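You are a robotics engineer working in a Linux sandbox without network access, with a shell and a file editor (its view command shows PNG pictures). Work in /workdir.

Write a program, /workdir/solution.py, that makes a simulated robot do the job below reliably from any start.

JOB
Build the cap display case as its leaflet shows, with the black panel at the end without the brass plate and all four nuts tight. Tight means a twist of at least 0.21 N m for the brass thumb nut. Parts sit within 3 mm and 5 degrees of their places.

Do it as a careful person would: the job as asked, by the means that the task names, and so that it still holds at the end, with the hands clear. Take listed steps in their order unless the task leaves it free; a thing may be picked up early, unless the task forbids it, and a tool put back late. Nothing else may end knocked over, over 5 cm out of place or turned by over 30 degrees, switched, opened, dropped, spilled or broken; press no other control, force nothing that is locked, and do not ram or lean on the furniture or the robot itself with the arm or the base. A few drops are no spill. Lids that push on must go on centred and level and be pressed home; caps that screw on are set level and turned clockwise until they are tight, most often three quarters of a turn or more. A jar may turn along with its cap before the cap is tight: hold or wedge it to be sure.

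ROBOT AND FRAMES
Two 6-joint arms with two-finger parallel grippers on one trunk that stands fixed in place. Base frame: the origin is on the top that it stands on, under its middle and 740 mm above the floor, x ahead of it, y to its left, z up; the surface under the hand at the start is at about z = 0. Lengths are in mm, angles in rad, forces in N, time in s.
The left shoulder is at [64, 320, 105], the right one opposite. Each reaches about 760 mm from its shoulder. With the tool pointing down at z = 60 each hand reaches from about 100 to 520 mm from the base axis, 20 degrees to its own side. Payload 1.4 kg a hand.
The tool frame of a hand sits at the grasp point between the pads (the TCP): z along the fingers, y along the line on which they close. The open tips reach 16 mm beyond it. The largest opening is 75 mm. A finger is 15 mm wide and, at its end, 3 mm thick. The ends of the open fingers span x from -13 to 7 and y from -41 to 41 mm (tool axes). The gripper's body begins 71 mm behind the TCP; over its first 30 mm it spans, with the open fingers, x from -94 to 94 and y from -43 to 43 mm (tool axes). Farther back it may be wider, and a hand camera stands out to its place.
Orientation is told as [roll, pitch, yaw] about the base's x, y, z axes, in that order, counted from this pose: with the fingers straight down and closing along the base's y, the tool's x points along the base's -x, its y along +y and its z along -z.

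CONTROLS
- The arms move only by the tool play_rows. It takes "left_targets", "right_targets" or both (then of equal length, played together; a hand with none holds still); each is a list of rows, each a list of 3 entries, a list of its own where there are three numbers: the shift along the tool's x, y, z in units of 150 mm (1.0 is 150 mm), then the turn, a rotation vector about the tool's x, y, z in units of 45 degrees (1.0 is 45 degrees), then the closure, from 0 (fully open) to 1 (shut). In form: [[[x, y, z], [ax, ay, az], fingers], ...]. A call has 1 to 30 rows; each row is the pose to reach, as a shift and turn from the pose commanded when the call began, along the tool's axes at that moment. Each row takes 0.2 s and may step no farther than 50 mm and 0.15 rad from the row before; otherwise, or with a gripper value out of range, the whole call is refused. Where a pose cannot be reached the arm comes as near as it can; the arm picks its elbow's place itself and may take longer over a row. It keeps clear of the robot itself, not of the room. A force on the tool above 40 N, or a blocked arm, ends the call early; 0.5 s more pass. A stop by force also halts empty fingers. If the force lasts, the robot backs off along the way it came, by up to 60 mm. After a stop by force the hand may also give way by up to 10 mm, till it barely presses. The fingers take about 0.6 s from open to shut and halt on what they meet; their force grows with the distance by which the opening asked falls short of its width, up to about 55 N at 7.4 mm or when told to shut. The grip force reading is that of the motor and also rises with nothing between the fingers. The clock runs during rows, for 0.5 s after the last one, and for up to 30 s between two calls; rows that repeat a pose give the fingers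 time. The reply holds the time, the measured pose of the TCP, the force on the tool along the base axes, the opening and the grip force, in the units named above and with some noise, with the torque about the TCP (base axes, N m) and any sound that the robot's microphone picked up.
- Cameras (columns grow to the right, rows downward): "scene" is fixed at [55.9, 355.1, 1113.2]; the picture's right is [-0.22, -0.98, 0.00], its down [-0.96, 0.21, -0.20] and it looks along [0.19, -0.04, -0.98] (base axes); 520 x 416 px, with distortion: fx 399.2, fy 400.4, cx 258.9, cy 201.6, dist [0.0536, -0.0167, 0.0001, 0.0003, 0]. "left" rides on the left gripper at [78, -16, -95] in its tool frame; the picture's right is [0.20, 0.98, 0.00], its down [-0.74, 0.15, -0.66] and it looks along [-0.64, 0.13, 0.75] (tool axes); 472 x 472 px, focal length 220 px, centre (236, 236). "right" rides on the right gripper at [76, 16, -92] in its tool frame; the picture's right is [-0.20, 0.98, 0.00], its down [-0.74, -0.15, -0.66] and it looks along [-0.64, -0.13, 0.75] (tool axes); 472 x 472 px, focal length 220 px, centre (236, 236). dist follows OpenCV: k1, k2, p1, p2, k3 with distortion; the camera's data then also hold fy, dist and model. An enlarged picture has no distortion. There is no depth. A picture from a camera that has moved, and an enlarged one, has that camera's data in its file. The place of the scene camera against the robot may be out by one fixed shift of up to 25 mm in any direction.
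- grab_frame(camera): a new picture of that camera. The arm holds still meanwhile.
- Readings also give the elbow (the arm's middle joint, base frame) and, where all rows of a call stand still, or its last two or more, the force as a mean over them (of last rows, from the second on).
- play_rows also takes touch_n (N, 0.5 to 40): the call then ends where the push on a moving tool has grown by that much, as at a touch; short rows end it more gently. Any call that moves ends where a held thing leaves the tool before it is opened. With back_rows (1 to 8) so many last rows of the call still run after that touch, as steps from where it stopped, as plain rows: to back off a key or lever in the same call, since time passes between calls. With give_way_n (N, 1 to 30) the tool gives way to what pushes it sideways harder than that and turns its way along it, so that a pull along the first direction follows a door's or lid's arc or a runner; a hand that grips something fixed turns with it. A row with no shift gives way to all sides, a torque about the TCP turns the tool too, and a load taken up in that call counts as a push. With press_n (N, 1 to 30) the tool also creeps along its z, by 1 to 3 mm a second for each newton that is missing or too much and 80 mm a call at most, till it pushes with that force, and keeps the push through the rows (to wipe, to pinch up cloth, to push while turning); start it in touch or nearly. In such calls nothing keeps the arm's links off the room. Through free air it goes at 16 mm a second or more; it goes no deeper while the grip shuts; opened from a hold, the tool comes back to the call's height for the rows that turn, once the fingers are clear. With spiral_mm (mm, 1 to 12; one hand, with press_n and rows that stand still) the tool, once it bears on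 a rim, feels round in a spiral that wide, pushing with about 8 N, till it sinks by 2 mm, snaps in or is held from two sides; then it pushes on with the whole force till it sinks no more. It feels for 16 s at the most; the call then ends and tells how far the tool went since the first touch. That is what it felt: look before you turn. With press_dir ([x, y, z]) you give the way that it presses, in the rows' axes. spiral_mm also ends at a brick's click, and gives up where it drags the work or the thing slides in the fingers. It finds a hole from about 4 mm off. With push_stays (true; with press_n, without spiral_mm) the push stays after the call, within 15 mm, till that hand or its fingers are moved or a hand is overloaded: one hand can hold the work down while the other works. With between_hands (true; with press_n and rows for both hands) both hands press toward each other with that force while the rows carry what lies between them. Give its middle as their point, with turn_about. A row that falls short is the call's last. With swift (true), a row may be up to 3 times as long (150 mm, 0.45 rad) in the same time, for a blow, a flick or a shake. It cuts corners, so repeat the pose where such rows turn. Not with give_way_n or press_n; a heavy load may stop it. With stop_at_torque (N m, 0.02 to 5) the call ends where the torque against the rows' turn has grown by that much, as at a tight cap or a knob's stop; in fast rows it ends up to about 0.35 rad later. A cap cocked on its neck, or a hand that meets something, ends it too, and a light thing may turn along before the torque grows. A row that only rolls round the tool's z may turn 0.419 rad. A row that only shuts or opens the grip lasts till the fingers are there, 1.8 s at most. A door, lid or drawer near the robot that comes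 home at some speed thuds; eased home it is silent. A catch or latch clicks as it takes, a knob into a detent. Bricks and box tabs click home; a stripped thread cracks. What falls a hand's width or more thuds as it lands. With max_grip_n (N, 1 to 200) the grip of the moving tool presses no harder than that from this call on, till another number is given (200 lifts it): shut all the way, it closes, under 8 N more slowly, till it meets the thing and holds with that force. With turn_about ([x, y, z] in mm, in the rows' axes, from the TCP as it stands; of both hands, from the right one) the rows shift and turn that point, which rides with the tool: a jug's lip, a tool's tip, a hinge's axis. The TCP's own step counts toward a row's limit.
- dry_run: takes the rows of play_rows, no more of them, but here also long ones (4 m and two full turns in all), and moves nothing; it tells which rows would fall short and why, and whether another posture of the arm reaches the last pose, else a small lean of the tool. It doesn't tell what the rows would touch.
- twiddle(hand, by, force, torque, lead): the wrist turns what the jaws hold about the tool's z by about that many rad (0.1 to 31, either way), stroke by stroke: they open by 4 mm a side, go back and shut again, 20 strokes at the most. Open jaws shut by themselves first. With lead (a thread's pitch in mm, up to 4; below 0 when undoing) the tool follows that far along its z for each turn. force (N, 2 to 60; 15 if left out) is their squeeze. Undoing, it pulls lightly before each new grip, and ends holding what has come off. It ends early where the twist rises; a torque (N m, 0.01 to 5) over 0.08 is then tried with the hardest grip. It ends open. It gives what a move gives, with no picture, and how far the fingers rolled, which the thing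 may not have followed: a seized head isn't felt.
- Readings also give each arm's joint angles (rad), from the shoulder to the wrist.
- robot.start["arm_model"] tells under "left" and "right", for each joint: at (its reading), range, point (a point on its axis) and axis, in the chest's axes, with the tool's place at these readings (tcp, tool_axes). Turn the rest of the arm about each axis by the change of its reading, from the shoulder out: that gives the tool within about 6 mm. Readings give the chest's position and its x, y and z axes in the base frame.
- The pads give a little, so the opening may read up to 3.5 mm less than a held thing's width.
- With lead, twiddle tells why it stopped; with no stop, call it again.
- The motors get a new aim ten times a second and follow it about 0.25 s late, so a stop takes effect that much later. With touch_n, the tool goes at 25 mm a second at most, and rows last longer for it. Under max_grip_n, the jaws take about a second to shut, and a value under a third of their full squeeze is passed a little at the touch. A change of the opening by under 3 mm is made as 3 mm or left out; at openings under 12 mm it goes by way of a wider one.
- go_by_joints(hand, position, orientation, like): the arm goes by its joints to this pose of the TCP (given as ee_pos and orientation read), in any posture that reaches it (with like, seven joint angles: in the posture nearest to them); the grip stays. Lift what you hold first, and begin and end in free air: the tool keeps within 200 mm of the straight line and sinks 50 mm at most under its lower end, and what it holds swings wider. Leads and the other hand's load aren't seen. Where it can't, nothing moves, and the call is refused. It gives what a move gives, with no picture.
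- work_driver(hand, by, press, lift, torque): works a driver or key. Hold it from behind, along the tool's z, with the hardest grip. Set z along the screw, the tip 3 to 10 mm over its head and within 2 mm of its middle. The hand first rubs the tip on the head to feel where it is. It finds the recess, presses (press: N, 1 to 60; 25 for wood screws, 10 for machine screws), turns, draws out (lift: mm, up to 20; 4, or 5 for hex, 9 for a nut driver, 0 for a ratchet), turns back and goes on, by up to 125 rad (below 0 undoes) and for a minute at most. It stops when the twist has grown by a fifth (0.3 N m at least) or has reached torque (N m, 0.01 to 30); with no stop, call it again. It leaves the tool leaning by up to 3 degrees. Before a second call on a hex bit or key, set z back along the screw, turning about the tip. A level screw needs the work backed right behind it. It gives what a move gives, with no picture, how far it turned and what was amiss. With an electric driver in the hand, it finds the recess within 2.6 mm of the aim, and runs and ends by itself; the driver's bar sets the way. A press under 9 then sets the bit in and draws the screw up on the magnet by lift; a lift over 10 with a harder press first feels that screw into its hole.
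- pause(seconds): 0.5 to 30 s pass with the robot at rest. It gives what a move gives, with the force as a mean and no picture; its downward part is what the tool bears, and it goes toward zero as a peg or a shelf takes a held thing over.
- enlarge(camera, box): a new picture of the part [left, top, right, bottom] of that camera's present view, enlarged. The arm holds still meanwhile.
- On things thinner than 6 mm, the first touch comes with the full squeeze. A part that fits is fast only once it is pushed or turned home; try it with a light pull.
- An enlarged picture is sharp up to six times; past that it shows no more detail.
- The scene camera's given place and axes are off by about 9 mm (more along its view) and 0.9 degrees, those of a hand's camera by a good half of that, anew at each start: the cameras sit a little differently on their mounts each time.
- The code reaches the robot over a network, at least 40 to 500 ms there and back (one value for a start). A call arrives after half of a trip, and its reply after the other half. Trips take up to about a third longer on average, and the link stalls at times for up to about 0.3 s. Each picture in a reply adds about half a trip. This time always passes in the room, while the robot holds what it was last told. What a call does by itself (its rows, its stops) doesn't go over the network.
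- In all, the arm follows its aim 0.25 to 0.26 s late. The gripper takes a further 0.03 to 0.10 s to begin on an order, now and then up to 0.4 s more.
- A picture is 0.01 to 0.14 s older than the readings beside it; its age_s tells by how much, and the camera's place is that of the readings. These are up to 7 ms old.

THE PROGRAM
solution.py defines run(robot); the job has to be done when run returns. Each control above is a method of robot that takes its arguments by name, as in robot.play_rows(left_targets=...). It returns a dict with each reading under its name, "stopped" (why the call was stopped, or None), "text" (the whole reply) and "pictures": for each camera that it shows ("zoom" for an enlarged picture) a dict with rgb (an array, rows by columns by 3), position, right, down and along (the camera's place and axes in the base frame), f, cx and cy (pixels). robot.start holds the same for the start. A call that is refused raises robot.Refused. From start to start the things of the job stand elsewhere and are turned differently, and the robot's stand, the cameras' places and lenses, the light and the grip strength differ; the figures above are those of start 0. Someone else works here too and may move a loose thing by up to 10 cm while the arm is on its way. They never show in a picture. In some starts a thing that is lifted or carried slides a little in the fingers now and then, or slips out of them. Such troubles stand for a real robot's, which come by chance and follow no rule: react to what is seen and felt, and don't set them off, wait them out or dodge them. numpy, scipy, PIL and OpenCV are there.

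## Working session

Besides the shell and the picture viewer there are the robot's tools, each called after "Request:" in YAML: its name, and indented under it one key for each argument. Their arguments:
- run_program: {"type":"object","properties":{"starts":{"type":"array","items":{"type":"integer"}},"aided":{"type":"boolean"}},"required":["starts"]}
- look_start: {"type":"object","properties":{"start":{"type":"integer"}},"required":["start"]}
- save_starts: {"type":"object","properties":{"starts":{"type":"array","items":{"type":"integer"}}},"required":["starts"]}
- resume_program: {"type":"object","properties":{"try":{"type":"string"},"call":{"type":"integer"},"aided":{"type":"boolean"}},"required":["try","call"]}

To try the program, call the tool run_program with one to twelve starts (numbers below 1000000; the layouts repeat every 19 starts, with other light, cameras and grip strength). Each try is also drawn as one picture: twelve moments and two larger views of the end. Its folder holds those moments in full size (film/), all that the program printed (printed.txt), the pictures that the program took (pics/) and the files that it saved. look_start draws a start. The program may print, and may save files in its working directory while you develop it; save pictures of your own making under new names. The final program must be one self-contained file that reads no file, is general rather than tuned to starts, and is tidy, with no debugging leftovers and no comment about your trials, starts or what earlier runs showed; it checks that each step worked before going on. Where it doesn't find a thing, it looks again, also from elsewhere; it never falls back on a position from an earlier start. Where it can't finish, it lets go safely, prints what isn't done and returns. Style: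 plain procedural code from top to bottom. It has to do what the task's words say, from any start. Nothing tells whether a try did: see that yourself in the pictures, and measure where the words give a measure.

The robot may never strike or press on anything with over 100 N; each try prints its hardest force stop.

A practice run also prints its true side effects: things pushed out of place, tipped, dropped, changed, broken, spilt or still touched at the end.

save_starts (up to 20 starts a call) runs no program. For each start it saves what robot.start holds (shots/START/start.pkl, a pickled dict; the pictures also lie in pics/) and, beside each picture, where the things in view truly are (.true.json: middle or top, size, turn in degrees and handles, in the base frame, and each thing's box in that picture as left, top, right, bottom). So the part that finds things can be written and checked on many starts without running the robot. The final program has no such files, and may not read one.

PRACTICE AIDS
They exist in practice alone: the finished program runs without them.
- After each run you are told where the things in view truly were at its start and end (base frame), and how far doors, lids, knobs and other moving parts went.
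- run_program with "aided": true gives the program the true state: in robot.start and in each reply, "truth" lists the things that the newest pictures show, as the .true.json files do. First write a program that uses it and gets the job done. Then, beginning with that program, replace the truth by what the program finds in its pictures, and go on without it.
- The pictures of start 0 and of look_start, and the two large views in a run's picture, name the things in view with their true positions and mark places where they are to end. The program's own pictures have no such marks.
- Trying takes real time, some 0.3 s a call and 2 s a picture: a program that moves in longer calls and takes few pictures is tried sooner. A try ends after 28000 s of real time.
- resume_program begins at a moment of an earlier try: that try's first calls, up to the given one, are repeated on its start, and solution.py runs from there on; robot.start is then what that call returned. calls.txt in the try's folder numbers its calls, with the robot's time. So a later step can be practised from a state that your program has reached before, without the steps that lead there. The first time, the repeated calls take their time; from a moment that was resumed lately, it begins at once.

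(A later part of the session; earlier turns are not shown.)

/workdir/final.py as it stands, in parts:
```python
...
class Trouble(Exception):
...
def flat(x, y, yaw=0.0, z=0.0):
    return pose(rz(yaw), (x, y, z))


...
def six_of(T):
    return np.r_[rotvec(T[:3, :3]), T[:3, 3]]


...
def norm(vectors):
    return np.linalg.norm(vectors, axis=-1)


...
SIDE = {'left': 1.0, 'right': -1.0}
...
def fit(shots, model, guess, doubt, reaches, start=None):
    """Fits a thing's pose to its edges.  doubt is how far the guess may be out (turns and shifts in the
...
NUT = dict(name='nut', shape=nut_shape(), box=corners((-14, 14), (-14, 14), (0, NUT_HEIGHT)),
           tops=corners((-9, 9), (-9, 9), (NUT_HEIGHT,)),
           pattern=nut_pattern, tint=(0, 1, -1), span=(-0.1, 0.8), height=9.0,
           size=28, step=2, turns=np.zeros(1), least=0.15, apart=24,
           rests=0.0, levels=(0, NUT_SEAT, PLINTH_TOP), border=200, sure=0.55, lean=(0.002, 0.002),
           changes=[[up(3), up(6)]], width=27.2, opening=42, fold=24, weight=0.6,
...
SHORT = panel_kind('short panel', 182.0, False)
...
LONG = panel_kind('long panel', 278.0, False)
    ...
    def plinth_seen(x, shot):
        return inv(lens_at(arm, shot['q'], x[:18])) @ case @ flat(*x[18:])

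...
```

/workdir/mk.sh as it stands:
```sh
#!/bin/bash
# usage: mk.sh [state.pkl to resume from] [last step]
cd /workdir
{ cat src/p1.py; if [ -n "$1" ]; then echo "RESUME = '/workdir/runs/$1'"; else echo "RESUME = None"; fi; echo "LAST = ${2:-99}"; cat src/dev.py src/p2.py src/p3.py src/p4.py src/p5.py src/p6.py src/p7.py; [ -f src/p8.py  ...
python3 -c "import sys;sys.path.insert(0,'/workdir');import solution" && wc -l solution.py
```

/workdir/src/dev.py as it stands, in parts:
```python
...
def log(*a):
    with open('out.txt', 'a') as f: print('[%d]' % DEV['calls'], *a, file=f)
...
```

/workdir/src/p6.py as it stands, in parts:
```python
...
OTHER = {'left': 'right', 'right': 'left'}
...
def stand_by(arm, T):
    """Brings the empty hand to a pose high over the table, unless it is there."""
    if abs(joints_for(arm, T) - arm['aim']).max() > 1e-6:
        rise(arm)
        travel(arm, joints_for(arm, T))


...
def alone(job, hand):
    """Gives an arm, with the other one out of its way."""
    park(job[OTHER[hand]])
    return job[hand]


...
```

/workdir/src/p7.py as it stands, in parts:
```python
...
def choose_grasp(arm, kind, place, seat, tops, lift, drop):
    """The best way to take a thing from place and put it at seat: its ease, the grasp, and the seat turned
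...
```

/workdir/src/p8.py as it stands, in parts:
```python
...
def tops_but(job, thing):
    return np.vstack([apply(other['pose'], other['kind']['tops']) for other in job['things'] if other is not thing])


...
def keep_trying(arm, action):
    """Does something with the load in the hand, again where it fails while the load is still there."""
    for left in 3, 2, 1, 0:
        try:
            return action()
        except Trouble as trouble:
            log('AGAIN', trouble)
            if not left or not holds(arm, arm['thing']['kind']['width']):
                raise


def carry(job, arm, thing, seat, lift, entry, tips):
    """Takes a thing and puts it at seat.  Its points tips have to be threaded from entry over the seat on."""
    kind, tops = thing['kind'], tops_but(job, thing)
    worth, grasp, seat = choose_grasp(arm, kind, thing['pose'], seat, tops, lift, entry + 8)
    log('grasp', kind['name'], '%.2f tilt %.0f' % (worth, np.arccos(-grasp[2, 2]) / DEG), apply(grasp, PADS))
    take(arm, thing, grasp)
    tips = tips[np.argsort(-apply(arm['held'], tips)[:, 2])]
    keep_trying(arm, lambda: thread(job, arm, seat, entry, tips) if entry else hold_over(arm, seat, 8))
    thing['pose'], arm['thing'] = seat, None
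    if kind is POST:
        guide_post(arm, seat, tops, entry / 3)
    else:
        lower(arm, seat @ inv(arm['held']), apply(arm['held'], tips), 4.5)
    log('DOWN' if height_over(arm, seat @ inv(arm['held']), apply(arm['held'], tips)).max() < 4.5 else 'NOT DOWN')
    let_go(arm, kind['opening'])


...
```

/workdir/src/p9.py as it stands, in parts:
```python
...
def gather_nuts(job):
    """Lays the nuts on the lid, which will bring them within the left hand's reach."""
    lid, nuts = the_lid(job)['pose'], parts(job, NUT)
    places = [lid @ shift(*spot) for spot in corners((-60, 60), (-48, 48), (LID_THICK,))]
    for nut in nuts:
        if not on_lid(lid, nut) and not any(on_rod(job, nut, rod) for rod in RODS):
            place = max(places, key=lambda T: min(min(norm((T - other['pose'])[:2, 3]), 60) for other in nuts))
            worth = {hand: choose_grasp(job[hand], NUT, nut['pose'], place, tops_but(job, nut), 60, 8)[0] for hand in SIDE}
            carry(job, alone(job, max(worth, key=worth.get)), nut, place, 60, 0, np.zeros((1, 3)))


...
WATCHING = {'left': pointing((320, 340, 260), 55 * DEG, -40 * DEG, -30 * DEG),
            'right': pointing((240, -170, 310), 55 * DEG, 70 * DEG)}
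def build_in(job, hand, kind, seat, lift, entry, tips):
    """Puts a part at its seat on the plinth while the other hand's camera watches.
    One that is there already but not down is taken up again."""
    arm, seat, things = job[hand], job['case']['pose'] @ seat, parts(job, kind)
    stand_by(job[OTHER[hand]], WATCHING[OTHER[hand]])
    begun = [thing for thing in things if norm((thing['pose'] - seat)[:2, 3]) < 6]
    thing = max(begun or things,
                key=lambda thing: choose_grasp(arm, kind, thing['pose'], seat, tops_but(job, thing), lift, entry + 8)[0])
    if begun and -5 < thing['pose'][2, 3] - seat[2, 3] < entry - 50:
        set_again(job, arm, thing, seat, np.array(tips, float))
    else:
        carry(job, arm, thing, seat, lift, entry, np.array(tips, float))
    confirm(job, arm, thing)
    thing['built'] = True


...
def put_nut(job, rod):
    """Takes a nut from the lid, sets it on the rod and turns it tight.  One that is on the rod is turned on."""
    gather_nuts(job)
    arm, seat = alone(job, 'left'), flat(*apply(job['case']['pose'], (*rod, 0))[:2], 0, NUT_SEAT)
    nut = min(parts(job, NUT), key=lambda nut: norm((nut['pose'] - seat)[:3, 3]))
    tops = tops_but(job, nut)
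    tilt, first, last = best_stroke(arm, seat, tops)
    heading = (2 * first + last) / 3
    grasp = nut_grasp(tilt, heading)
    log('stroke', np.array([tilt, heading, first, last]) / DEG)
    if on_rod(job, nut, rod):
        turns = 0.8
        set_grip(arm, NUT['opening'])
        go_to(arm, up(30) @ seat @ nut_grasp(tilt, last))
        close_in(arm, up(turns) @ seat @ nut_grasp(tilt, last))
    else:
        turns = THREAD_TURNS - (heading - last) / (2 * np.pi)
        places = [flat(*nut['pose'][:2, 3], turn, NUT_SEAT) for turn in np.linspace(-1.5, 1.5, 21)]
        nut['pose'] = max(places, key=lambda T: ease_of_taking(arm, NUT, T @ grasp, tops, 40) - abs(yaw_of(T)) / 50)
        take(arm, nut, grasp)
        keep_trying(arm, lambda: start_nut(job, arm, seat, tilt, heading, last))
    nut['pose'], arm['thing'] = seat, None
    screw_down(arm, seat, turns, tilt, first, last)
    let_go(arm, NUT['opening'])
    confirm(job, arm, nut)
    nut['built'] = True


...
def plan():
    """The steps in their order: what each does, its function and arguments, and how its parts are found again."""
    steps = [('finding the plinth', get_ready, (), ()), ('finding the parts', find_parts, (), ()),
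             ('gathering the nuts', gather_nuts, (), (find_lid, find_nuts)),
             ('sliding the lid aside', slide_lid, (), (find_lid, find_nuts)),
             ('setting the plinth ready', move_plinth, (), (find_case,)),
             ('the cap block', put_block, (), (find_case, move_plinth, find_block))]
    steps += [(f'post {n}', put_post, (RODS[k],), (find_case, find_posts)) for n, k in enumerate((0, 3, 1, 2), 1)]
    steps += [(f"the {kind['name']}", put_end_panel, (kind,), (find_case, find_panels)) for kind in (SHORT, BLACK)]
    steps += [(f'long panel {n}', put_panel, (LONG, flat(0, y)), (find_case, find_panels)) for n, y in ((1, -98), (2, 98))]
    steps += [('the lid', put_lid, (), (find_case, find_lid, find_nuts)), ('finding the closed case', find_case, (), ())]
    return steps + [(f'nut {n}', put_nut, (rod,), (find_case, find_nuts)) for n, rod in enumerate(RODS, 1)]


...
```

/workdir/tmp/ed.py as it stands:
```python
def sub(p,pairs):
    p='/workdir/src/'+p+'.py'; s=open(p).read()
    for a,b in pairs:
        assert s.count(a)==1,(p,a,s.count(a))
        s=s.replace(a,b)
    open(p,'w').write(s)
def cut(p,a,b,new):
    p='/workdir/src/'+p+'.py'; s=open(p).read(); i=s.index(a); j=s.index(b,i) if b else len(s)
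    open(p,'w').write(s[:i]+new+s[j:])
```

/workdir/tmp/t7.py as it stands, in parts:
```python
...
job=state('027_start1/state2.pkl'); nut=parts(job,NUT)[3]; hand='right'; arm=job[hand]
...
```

```bash
cd /workdir; grep -v "case_" runs/034_start52/out.txt | cut -c1-170; cat src/p6.py
```

```text
[871] STEP 7 post 2
[871] grasp post 0.05 tilt 48 [  0.   0. -44.]
[878] hover post [253.9 620.7 140.2] d [0.1 0.  0.5] [-1.8 -0.6 -0. ] yaw -13.3 lean [ 0.2 -0.3] agree 0.61 
[881] gripped 21.8 [-0.11  0.2  -0.18  1.09 -0.05 -0.21]
[882] lifted [-0.99 -0.31 -3.6 ] [ 0.5 -0.2 -1.3] 21.8
[892] held post [132.  173.5 287. ] d [ 0.3 -2.1 -1.4] [ -2.3  -0.6 -24.6] yaw -80.3 lean [-0.1  2.1] agree 0.86 
[902] held post [134.8 168.3 292.8] d [-0.2  1.4 -0.5] [ 3.1 -0.9 -1.2] yaw -79.0 lean [ 0.1 -1.4] agree 0.81 
[905] lower 144.9 [[-0.3, -0.1, 144.9]] [-0.8 -0.6 -0.2] 21.8
[906] lower 132.7 [[0.0, -2.3, 132.7]] [-0.1  0.  -0.1] 21.8
[906] lower 132.7 [[-0.1, -2.0, 132.7]] [-0.1  0.  -0.1] 21.8
[907] lower 110.0 [[-0.1, -2.1, 110.0]] [ 1.2 -0.6  1.3] 21.8
[908] lower 93.3 [[-0.3, -2.1, 93.3]] [-0.2 -0.2 -0.3] 21.8
[914] held post [135.8 167.4 237.5] d [-0.3  2.   0.9] [2.4 0.2 0.2] yaw -77.7 lean [ 0.4 -1.4] agree 0.85 
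[914] half way 1.1
[914] pivot 8.0
[917] lower 92.9 [[0.0, 0.0, 92.9]] [-0.6  0.4 -2. ] 21.8
[918] lower 71.5 [[-2.1, 0.7, 71.5]] [-0.4  1.4  1.7] 21.8
[919] lower 52.1 [[-2.1, 1.1, 52.1]] [-0.1  2.4  1.2] 21.8
[920] lower 50.5 [[-1.5, 1.2, 50.5]] [-1.6  2.2  3. ] 21.8
[920] pivot 16.0
[923] lower 45.0 [[-0.0, 0.0, 45.0]] [ 0.   2.3 -2. ] 21.8
[924] lower 21.3 [[-0.7, 0.5, 21.3]] [1.  0.9 0.9] 21.8
[925] lower 2.2 [[-0.6, 0.7, 2.2]] [0.1 1.1 4.3] 21.8
[925] DOWN
[930] confirm post [134.9 169.3 142.7] d [-0.  -0.2  0.1] [ 1.  -1.4 -1.3] yaw -78.4 lean [0.  0.2] agree 0.70 
[930] CHECKPOINT 8 real 576 s
[930] STEP 8 post 3
[930] grasp post 0.31 tilt 39 [  0.   0. -44.]
[937] hover post [301.1 543.3 140.7] d [-0.  -0.  -0.3] [-0.7  0.2 -0.2] yaw -14.5 lean [-0.4 -0.2] agree 0.70 
[940] gripped 21.8 [0.14 0.2  0.09 1.27 0.39 0.56]
[941] lifted [-0.86  0.38 -2.86] [ 0.5 -0.3 -1.4] 21.8
[951] held post [419.8 228.7 322.1] d [ 0.3 -0.7 -1. ] [-1.1 -1.4  0.6] yaw 10.4 lean [-0.1  0.1] agree 0.72 
[959] held post [422.5 229.6 293. ] d [-0.3  0.7 -0.7] [ 0.4  1.5 -1.1] yaw 10.7 lean [1. 1.] agree 0.63 
[971] lower 146.0 [[-0.0, 0.6, 146.0]] [-0.3  0.3 -0.9] 21.8
[972] lower 132.2 [[0.2, 0.3, 132.2]] [ 0.9 -0.1  0.2] 21.8
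[972] lower 132.2 [[-0.1, 0.3, 132.2]] [ 0.9 -0.1  0.2] 21.8
[973] lower 109.1 [[-0.2, 0.1, 109.1]] [ 1.6 -0.9  0.2] 21.8
[974] lower 93.2 [[0.1, -0.0, 93.2]] [ 0.8 -0.5 -0.7] 21.8
[980] held post [420.5 226.2 237.9] d [ 0.3 -0.3 -0.2] [-2.3 -2.7  0.7] yaw 11.6 lean [-0.3 -0.2] agree 0.60 
[980] half way 2.6
[980] pivot 0.0
[980] lower 93.9 [[0.0, -0.0, 93.9]] [ 0.8 -0.5 -0.7] 21.8
[981] lower 72.4 [[0.4, 0.1, 72.4]] [1.7 0.  0. ] 21.8
[982] lower 50.1 [[0.1, 0.2, 50.1]] [ 0.7  0.1 -0.3] 21.8
[982] pivot 0.0
[982] lower 50.1 [[0.0, -0.0, 50.1]] [ 0.7  0.1 -0.3] 21.8
[983] lower 28.3 [[0.4, -0.0, 28.3]] [ 0.4  0.3 -0.7] 21.8
[984] lower 5.9 [[-0.1, -0.2, 5.9]] [ 0.2 -1.  -0.9] 21.8
[985] lower 1.8 [[-0.3, 0.0, 1.8]] [-0.9 -0.1  2.5] 21.8
[985] DOWN
[990] confirm post [423.6 227.4 145.1] d [-0.   0.2  0. ] [ 1.  -1.8  1.1] yaw 11.5 lean [0.2 0.1] agree 0.58 
[990] CHECKPOINT 9 real 634 s
[990] STEP 9 post 4
[990] grasp post 0.27 tilt 45 [  0.   0. -44.]
[996] hover post [313.7 605.8 140.8] d [0.1 0.  0.9] [-3.3  0.1 -0.2] yaw -13.3 lean [-0.4 -0.3] agree 0.61 
[999] gripped 21.8 [ 0.07  0.03 -0.26 -0.11 -0.5   0.51]
[1000] lifted [ 0.18 -0.73 -3.33] [ 0.  -0.4 -2.1] 21.8
[1010] held post [174.8 -21.4 322.3] d [ 0.4  0.3 -1.1] [ 2.5 -0.4 -0.2] yaw -79.9 lean [-0.1 -1. ] agree 0.78 
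[1018] held post [174.1 -21.1 295. ] d [-0.3 -0.4 -0.9] [-0.2 -1.   0.1] yaw -79.7 lean [0.4 0.2] agree 0.85 
[1021] lower 144.9 [[0.2, 0.5, 144.9]] [ 0.8 -1.2  0.3] 21.8
[1022] lower 133.0 [[0.7, -1.3, 133.0]] [ 2.2 -0.8  0.3] 21.8
[1022] lower 133.0 [[0.7, -1.0, 133.0]] [ 2.2 -0.8  0.3] 21.8
[1023] lower 109.4 [[0.7, -0.9, 109.4]] [ 0.9 -1.4  1.1] 21.8
[1024] lower 93.6 [[1.3, -0.8, 93.6]] [ 0.3 -1.6  1.4] 21.8
[1030] held post [173.3 -22.5 235.9] d [-0.2  0.4 -0.3] [ 0.1 -2.4 -1.7] yaw -78.5 lean [-0.2 -0.2] agree 0.81 
[1030] half way 1.7
[1030] pivot 0.0
[1030] lower 91.9 [[-0.0, -0.0, 91.9]] [ 0.3 -1.6  1.4] 21.8
[1031] lower 68.5 [[1.0, -0.2, 68.5]] [ 1.5 -1.2  0.4] 21.8
[1032] lower 46.2 [[1.1, -0.5, 46.2]] [ 1.  -1.7  0.4] 21.8
[1032] pivot 0.0
[1032] lower 46.2 [[-0.0, -0.0, 46.2]] [ 1.  -1.7  0.4] 21.8
[1033] lower 23.6 [[0.7, -0.3, 23.6]] [1.1 0.4 0.9] 21.8
[1034] lower 6.9 [[0.4, -0.1, 6.9]] [0.1 3.9 7.1] 21.8
[1035] STIR 1 [6.72]
[1036] lower 1.0 [[-0.5, 0.1, 1.0]] [ 2.3 -4.  -0.5] 21.8
[1036] DOWN
[1041] confirm post [173.8 -23.1 143.6] d [ 0.1 -0.1 -0.1] [ 1.3 -1.8 -0.4] yaw -78.6 lean [-0.1  0.1] agree 0.71 
[1041] CHECKPOINT 10 real 708 s
# ---------------------------------------------------------------- finding things

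OTHER = {'left': 'right', 'right': 'left'}
PARKED = {'left': 1.2, 'right': -0.55}


def lookouts(arm):
    """Postures high over the table from which the hand's camera can look, and the world as seen from each."""
    postures, points, side = [], hand_points(arm), SIDE[arm['hand']]
    while len(postures) < 2500:
        reach, bearing, z, tilt, heading, roll = arm['dice'].uniform([130, -1.3, 190, 0.1, -1.0, -1.7],
                                                                     [420, 1.9, 340, 0.87, 1.0, 1.7])
        place = shoulder(arm['hand']) * [1, 1, 0] + rz(side * bearing) @ [reach, 0, z]
        T = pointing(place, tilt, side * bearing + heading, roll)
        hand = apply(T, points)
        inside = hand[:, 2].min() > ABOVE_ALL + 12 and hand[:, 0].max() < 470 and hand[:, 1].min() > -480
        if inside and norm(hand[:, :2]).min() > 110 and leeway(arm, T) > 0.11:
            postures.append(joints_for(arm, T))
    return np.array(postures), np.array([inv(lens_at(arm, q)) for q in postures])


def viewpoints(arm, points, count, favour):
    """Postures that differ much from each other and together show the points, in a short order."""
    postures, eyes = arm['lookouts']
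    seen = np.einsum('nij,pj->npi', eyes[:, :3, :3], points) + eyes[:, None, :3, 3]
    u, v = np.moveaxis(seen[..., :2] / np.maximum(seen[..., 2:], 1), -1, 0)
    worth = ((abs(u) < 0.97) & (v > -0.97) & (v < -0.08)) / (norm(seen) + 100)
    novelty, luck, chosen = np.ones(len(postures)), favour * arm['dice'].uniform(0.85, 1, len(postures)), []
    for _ in range(count):
        k = (worth.sum(1) * novelty * luck).argmax()
        worth = worth * np.where(worth[k] > 0, 0.6, 1)
        novelty = np.minimum(novelty, norm((postures - postures[k]) * [1.5, 2, 2, 2, 1, 0.6]) / 2)
        chosen.append(postures[k])
    order = [arm['aim']]
    while chosen:
        order.append(chosen.pop(norm(np.array(chosen) - order[-1]).argmin()))
    return order[1:]


def look_round(arm, points, count, close_ups=(), favour=1.0):
    rise(arm)
    shots = []
    for q in viewpoints(arm, points, count, favour):
        travel(arm, q, rest=2)
        shots.append(shoot(arm, close_ups))
    return shots


def portions(kind, T):
    """The parts of a thing that get an enlarged picture each."""
    box = apply(T, kind['box'])
    return [box[:8], box[4:]] if len(box) > 8 else [box]


def stand_by(arm, T):
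    """Brings the empty hand to a pose high over the table, unless it is there."""
    if abs(joints_for(arm, T) - arm['aim']).max() > 1e-6:
        rise(arm)
        travel(arm, joints_for(arm, T))


def park(arm, bearing=None):
    """Puts the hand out of the way, high up and to its own side."""
    bearing = PARKED[arm['hand']] if bearing is None else bearing
    stand_by(arm, pointing(shoulder(arm['hand']) + rz(bearing) @ [230, 0, 165], 0.55, bearing))


def alone(job, hand):
    """Gives an arm, with the other one out of its way."""
    park(job[OTHER[hand]])
    return job[hand]


def looker(job, kind, y):
    return alone(job, 'left' if y > kind['border'] else 'right')


def near(T, distance):
    """The area round a pose."""
    return T[0, 3] - distance, T[0, 3] + distance, T[1, 3] - distance, T[1, 3] + distance, yaw_of(T)


def overview(job, kind, area, levels):
    """Enlarged pictures from the scene camera that together show the area."""
    park(job['right'])
    park(job['left'], -0.7 if area[2] + area[3] > 700 else None)
    robot, shots, reach = job['left']['robot'], [], kind['size']
    whole, eye = job['scene picture'], job['scene camera']
    xs, ys = (np.linspace(low - reach, high + reach, int((high - low + 2 * reach) / (220 * kind['step'])) + 2)
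              for low, high in (area[:2], area[2:4]))
    for x, y in itertools.product(zip(xs, xs[1:]), zip(ys, ys[1:])):
        spots = project(whole, apply(inv(eye), corners(x, y, np.add(levels, kind['height']))))
        box = np.clip([spots.min(0) - 3, spots.max(0) + 3], 0, whole['rgb'].shape[1::-1]).astype(int)
        if (box[1] - box[0]).min() > 20:
            picture = robot.enlarge(camera='scene', box=box.ravel().tolist())['pictures']['zoom']
            shots.append(dict(pictures=[picture], eye=eye, hidden=np.zeros(picture['rgb'].shape[:2], bool)))
    keep('over_' + kind['name'].split()[0], shots)
    return shots


def survey(job, kind, area, levels, views):
    """Shots of an area: so many by a hand's camera or, for no views, those of the scene camera."""
    log('SURVEY', kind['name'], views, np.array(area), levels)
    if not views:
        return overview(job, kind, area, levels)
    spots = corners(np.linspace(*area[:2], 8), np.linspace(*area[2:4], 8), np.add(levels, kind['height']))
    shots = look_round(looker(job, kind, np.mean(area[2:4])), spots, views)
    keep('survey_' + kind['name'].split()[0], shots, area=area, levels=levels)
    return shots


def brightness(shots, points):
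    """The median of the green light at the points, relative to each picture as a whole."""
    values = []
    for shot in shots:
        seen, level = apply(inv(shot['eye']), points), np.median(shot['pictures'][0]['rgb'][..., 1])
        for picture in shot['pictures'][1:]:
            u, v = np.round(project(picture, seen[in_sight(shot, seen, picture)])).astype(int).T
            values += list(picture['rgb'][v, u, 1] / level)
    return np.median(values) if values else np.nan


def other_panel(shots, kind, T, agree):
    """Whether the panel that was fitted at T is one of the other colour, or a shorter one."""
    if kind['dark'] != (brightness(shots, apply(T, kind['tops'])) < 0.68):
        log('bright %.2f' % brightness(shots, apply(T, kind['tops'])))
        return True
    ends = [T @ shift(x, 0, 0) for x in (-48, 48) if kind is LONG]
    return any(fit(shots, SHORT['shape'], end, [0.003] * 3 + [5, 1, 1], (6, 3, 2, 1.5))[1] > agree + 0.08 for end in ends)


def examine(shots, kind, guess, height_doubt):
    """Fits a thing near guess.  Gives its pose, and how surely it is there by its edges and its pattern."""
    reaches = (12, 8, 5, 3, 2, 1.5) if kind['step'] > 2 else (6, 4, 3, 2, 1.5)
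    T, agree = best_fit(shots, kind, guess, [*kind['lean'], 0.1, 8, 8, height_doubt], reaches)
    check('locate', kind, T, agree, shots, guess)
    if 'dark' in kind and other_panel(shots, kind, T, agree):
        log('other panel')
        return T, 0.0
    if 'plain' in kind:
        log('pattern %.2f' % pattern_score(shots, kind, T))
        agree -= 0.15 * np.clip(1 - pattern_score(shots, kind, T) / kind['plain'], 0, 1)
    return T, agree


def locate(arm, kind, guess, height_doubt=0.5):
    """Looks closely at a thing that should be near guess, and once more if in doubt.
    Gives its pose or None, and the shots."""
    shots, T = [], guess
    for _ in range(2):
        shots += look_round(arm, apply(T, np.vstack([kind['box'], kind['tops']])), 3, portions(kind, T))
        T, proof = examine(shots, kind, T, height_doubt)
        if proof < kind['sure'] + 0.2:
            for start in likely_places(shots, kind, near(guess, 0.6 * kind['apart']), [guess[2, 3] - kind['rests']], 1):
                T, proof = max((T, proof), examine(shots, kind, start, height_doubt), key=lambda result: result[1])
        if not -0.15 < proof - kind['sure'] < 0.05:
            break
    return T if proof > kind['sure'] else None, shots


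def search(job, kind, count, home, last, others=(), allowed=lambda T: True):
    """Finds the poses of so many things of a kind, apart from the others: where they were last, else round
    there on whatever they may have come to stand, else in their home area, in ever more pictures."""
    found, seen, levels = [], [], kind['levels'] if last else (0,)

    def is_new(T, failed=()):
        tried = any(norm((T - other)[:3, 3]) < kind['apart'] / 2 for other in failed)
        return allowed(T) and not tried and all(norm((T - other)[:2, 3]) > kind['apart'] for other in [*others, *found])

    def is_at(guess):
        T, shots = locate(looker(job, kind, guess[1, 3]), kind, guess, 2 if last else 0.5)
        seen.extend(shots)
        if T is None or not is_new(T):
            return False
        found.append(T)
        return True

    areas = [near(T, 130) for T in last if not (is_new(T) and is_at(T))] + [home]
    for views, area in itertools.product((10, 0, 16), areas):
        if len(found) < count:
            shots, failed = survey(job, kind, area, levels, views), []
            seen.extend(shots if views else [])
            while shots and len(found) < count and len(failed) < 3:
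                places = likely_places(seen if views else shots, kind, area, levels, 10)
                guess = next((T for T in places if is_new(T, failed)), None)
                if guess is None:
                    break
                if not is_at(guess):
                    failed.append(guess)
    if len(found) < count:
        raise Trouble(f"the {kind['name']} is not to be seen")
    return found
```

```bash
cd /workdir; cat mkfinal.py; python3 mkfinal.py; cat src/p5.py
```

```text
import re,ast,sys
out=[]
for n in range(1,10):
    for line in open(f'/workdir/src/p{n}.py'):
        if re.match(r'\s*((log|check|keep|checkpoint|finish)\(|DEV\[)',line) or line.rstrip().endswith('# dev'): continue
        out.append(line.replace('#final ',''))
s=re.sub(r'\n{4,}','\n\n\n',''.join(out)).rstrip()+'\n'
s=re.sub(r'([^\n])\n(\n?)(def |# -----)',lambda m:m[0] if m[1]=='-' else m[1]+'\n\n\n'+m[3],s)
tree=ast.parse(s)
open(sys.argv[1] if len(sys.argv)>1 else '/workdir/final.py','w').write(s)
for k,l in enumerate(s.split('\n'),1):
    if len(l)>120: print('LONG',k,len(l),l[:60])
import builtins
top={t.id for n in tree.body if isinstance(n,ast.Assign) for x in n.targets for t in ast.walk(x) if isinstance(t,ast.Name)}|{n.name for n in tree.body if isinstance(n,(ast.FunctionDef,ast.ClassDef))}|{a.asname or a.name for n in tree.body if isinstance(n,(ast.Import,ast.ImportFrom)) for a in n.names}
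used={n.id for n in ast.walk(tree) if isinstance(n,ast.Name) and isinstance(n.ctx,ast.Load)}
print('unused top:',sorted(top-used-{'run'}))
for f in tree.body:
    if isinstance(f,ast.FunctionDef):
        st={n.id for n in ast.walk(f) if isinstance(n,ast.Name) and isinstance(n.ctx,ast.Store)}|{a.arg for n in ast.walk(f) if isinstance(n,ast.arguments) for a in n.args+[x for x in (n.vararg,n.kwarg) if x]}|{n.name for n in ast.walk(f) if isinstance(n,(ast.ExceptHandler,ast.FunctionDef)) and n.name and n is not f}
        ld={n.id for n in ast.walk(f) if isinstance(n,ast.Name) and isinstance(n.ctx,ast.Load)}
        if st-ld-{'_'}: print('unused in',f.name,st-ld-{'_'})
        und=ld-st-top-set(dir(builtins))
        if und: print('UNDEFINED in',f.name,und)
print(len(s.split('\n')),'lines')
LONG 876 126         return np.concatenate([root @ six_of(back @ plinth_s
LONG 884 121             step = -np.linalg.solve(slopes.T * weight @ slop
LONG 1017 122     return any(fit(shots, SHORT['shape'], end, [0.003] * 3 +
LONG 1691 123             worth = {hand: choose_grasp(job[hand], NUT, nut[
LONG 1775 121                 key=lambda thing: choose_grasp(arm, kind, th
LONG 1856 123     steps += [(f'long panel {n}', put_panel, (LONG, flat(0, 
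LONG 1857 121     steps += [('the lid', put_lid, (), (find_case, find_lid,
unused top: []
unused in keep_trying {'trouble'}
unused in carry {'worth'}
1907 lines
# ---------------------------------------------------------------- calibrating

def plinth_outline(shot, guess):
    """A picture that shows nothing but the plinth's red-brown patch, and the edges that bound it."""
    picture, eye = shot['pictures'][0], inv(guess)[:3, 3]
    redness = np.log(cv2.GaussianBlur(picture['rgb'].astype(np.float32), (0, 0), 1.6) + 4) @ np.float32(PLINTH['tint'])
    inside = apply(guess, corners(np.linspace(-150, 150, 21), np.linspace(-105, 105, 15), (PLINTH_TOP,)))
    u, v = project(picture, inside[in_sight(shot, inside)]).astype(int).T
    grey = np.full(redness.shape, 20.0)
    if len(u):
        red = redness > np.percentile(redness[v, u], 75) - 0.095
        patches = ndimage.label(ndimage.binary_opening(red & ~shot['hidden'], np.ones((5, 5))))[0]
        chosen = 1 + np.bincount(patches[v, u], minlength=2)[1:].argmax()
        grey += 100 * ndimage.binary_fill_holes(patches == chosen)
    lines = [(a, b) if np.cross(b - a, eye - a)[2] > 0 else (a * [1, 1, 0.1], b * [1, 1, 0.1])
             for a, b in rectangle(164, 116, PLINTH_TOP)]
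    return [dict(picture, rgb=np.dstack([grey] * 3))], shape(lines, 5.0)


def sighting(shot, guess, reach):
    """The plinth's pose in the camera's frame from one shot: its inverse, the matrix that weighs a miss
    against it, and the share of edge points that agree."""
    pictures, model = plinth_outline(shot, guess) if reach > 8 else (shot['pictures'], PLINTH['shape'])
    view = dict(shot, eye=np.eye(4), pictures=pictures)
    T, agree, information = fit([view], model, guess, [0.1] * 3 + [30] * 3, (reach, reach * 0.6))
    lever = np.block([[np.eye(3), np.zeros((3, 3))], [np.cross(np.eye(3), inv(T)[:3, 3]), np.eye(3)]])
    wobble = lever @ np.diag([1e-6] * 3 + [0.16] * 3) @ lever.T * (reach / 2) ** 2
    spread = np.linalg.inv(information + np.diag([1.0] * 3 + [1e-5] * 3)) + wobble
    return inv(T), np.linalg.inv(np.linalg.cholesky((spread + spread.T) / 2)), agree


def calibrate(arm, shots, case):
    """Finds the errors of the arm's stand, joints and camera mount from pictures of the plinth.
    Gives the plinth's pose as this arm sees it, or None where the pictures don't agree with each other."""
    values = np.zeros(21)
    doubt = np.r_[0.02, 0.02, 1e-5, 1e-3, 1e-3, 8, 1e-5, [0.04] * 5, [0.01] * 3, 5, 5, 9, 100, 100, 0.2]

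    def plinth_seen(x, shot):
        return inv(lens_at(arm, shot['q'], x[:18])) @ case @ flat(*x[18:])

    def misses(x):
        return np.concatenate([root @ six_of(back @ plinth_seen(x, shot)) for shot, (back, root, _) in zip(shots, sightings)])

    for reach in (80, 60, 45, 30, 20, 14, 9, 7, 5, 3.5, 2, 2):
        sightings = [sighting(shot, plinth_seen(values, shot), reach) for shot in shots]
        miss = misses(values)
        slopes = np.array([misses(values + 1e-3 * change) - miss for change in np.diag(doubt)]).T / 1e-3
        weight, step = np.ones(len(miss)), None
        for _ in range(8):
            step = -np.linalg.solve(slopes.T * weight @ slopes + np.eye(21), slopes.T @ (weight * miss) + values / doubt)
            weight = 1 / (1 + ((miss + slopes @ step) / 2) ** 2)
        values = values + step * doubt
    DEV['cal'] = (np.median([s[2] for s in sightings]), np.median(abs(misses(values))))
    if np.median([agree for _, _, agree in sightings]) < 0.7 or np.median(abs(misses(values))) > 1.2:
        return None
    arm['fault'] = values[:18]
    return case @ flat(*values[18:])
```

```bash
cd /workdir/tmp; cat > e41.py <<'EOF'
from ed import *
sub('p5',[
("""        return np.concatenate([root @ six_of(back @ plinth_seen(x, shot)) for shot, (back, root, _) in zip(shots, sightings)])
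""","""        pairs = zip(shots, sightings)
        return np.concatenate([root @ six_of(back @ plinth_seen(x, shot)) for shot, (back, root, _) in pairs])
"""),
("""            step = -np.linalg.solve(slopes.T * weight @ slopes + np.eye(21), slopes.T @ (weight * miss) + values / doubt)
""","""            pull = slopes.T @ (weight * miss) + values / doubt
            step = -np.linalg.solve(slopes.T * weight @ slopes + np.eye(21), pull)
""")])
sub('p6',[
("""    return any(fit(shots, SHORT['shape'], end, [0.003] * 3 + [5, 1, 1], (6, 3, 2, 1.5))[1] > agree + 0.08 for end in ends)
""","""    fits = (fit(shots, SHORT['shape'], end, [0.003] * 3 + [5, 1, 1], (6, 3, 2, 1.5)) for end in ends)
    return any(share > agree + 0.08 for _, share, _ in fits)
""")])
sub('p8',[
("""        except Trouble as trouble:
            log('AGAIN', trouble)
""","""        except Trouble:
            log('AGAIN', sys.exc_info()[1])
"""),
("""    worth, grasp, seat = choose_grasp(arm, kind, thing['pose'], seat, tops, lift, entry + 8)
    log('grasp', kind['name'], '%.2f tilt %.0f' % (worth, np""","""    _, grasp, seat = choose_grasp(arm, kind, thing['pose'], seat, tops, lift, entry + 8)
    log('grasp', kind['name'], '%.2f tilt %.0f' % (_, np"""),
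])
sub('p9',[
("""            worth = {hand: choose_grasp(job[hand], NUT, nut['pose'], place, tops_but(job, nut), 60, 8)[0] for hand in SIDE}
            carry(job, alone(job, max(worth, key=worth.get)), nut, place, 60, 0, np.zeros((1, 3)))
""","""            tops = tops_but(job, nut)
            hand = max(SIDE, key=lambda hand: choose_grasp(job[hand], NUT, nut['pose'], place, tops, 60, 8)[0])
            carry(job, alone(job, hand), nut, place, 60, 0, np.zeros((1, 3)))
"""),
("""    stand_by(job[OTHER[hand]], WATCHING[OTHER[hand]])
    begun = [thing for thing in things if norm((thing['pose'] - seat)[:2, 3]) < 6]
    thing = max(begun or things,
                key=lambda thing: choose_grasp(arm, kind, thing['pose'], seat, tops_but(job, thing), lift, entry + 8)[0])
""","""    stand_by(job[OTHER[hand]], WATCHING[OTHER[hand]])

    def worth(thing):
        return choose_grasp(arm, kind, thing['pose'], seat, tops_but(job, thing), lift, entry + 8)[0]
    begun = [thing for thing in things if norm((thing['pose'] - seat)[:2, 3]) < 6]
    thing = max(begun or things, key=worth)
"""),
("""    steps += [(f'long panel {n}', put_panel, (LONG, flat(0, y)), (find_case, find_panels)) for n, y in ((1, -98), (2, 98))]
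    steps += [('the lid', put_lid, (), (find_case, find_lid, find_nuts)), ('finding the closed case', find_case, (), ())]
""","""    steps += [('long panel 1', put_panel, (LONG, flat(0, -98)), (find_case, find_panels)),
              ('long panel 2', put_panel, (LONG, flat(0, 98)), (find_case, find_panels)),
              ('the lid', put_lid, (), (find_case, find_lid, find_nuts)),
              ('finding the closed case', find_case, (), ())]
"""),
])
EOF
python3 e41.py; cd ..; python3 mkfinal.py; ./mk.sh
```

```text
unused top: []
1915 lines
2039 solution.py
```

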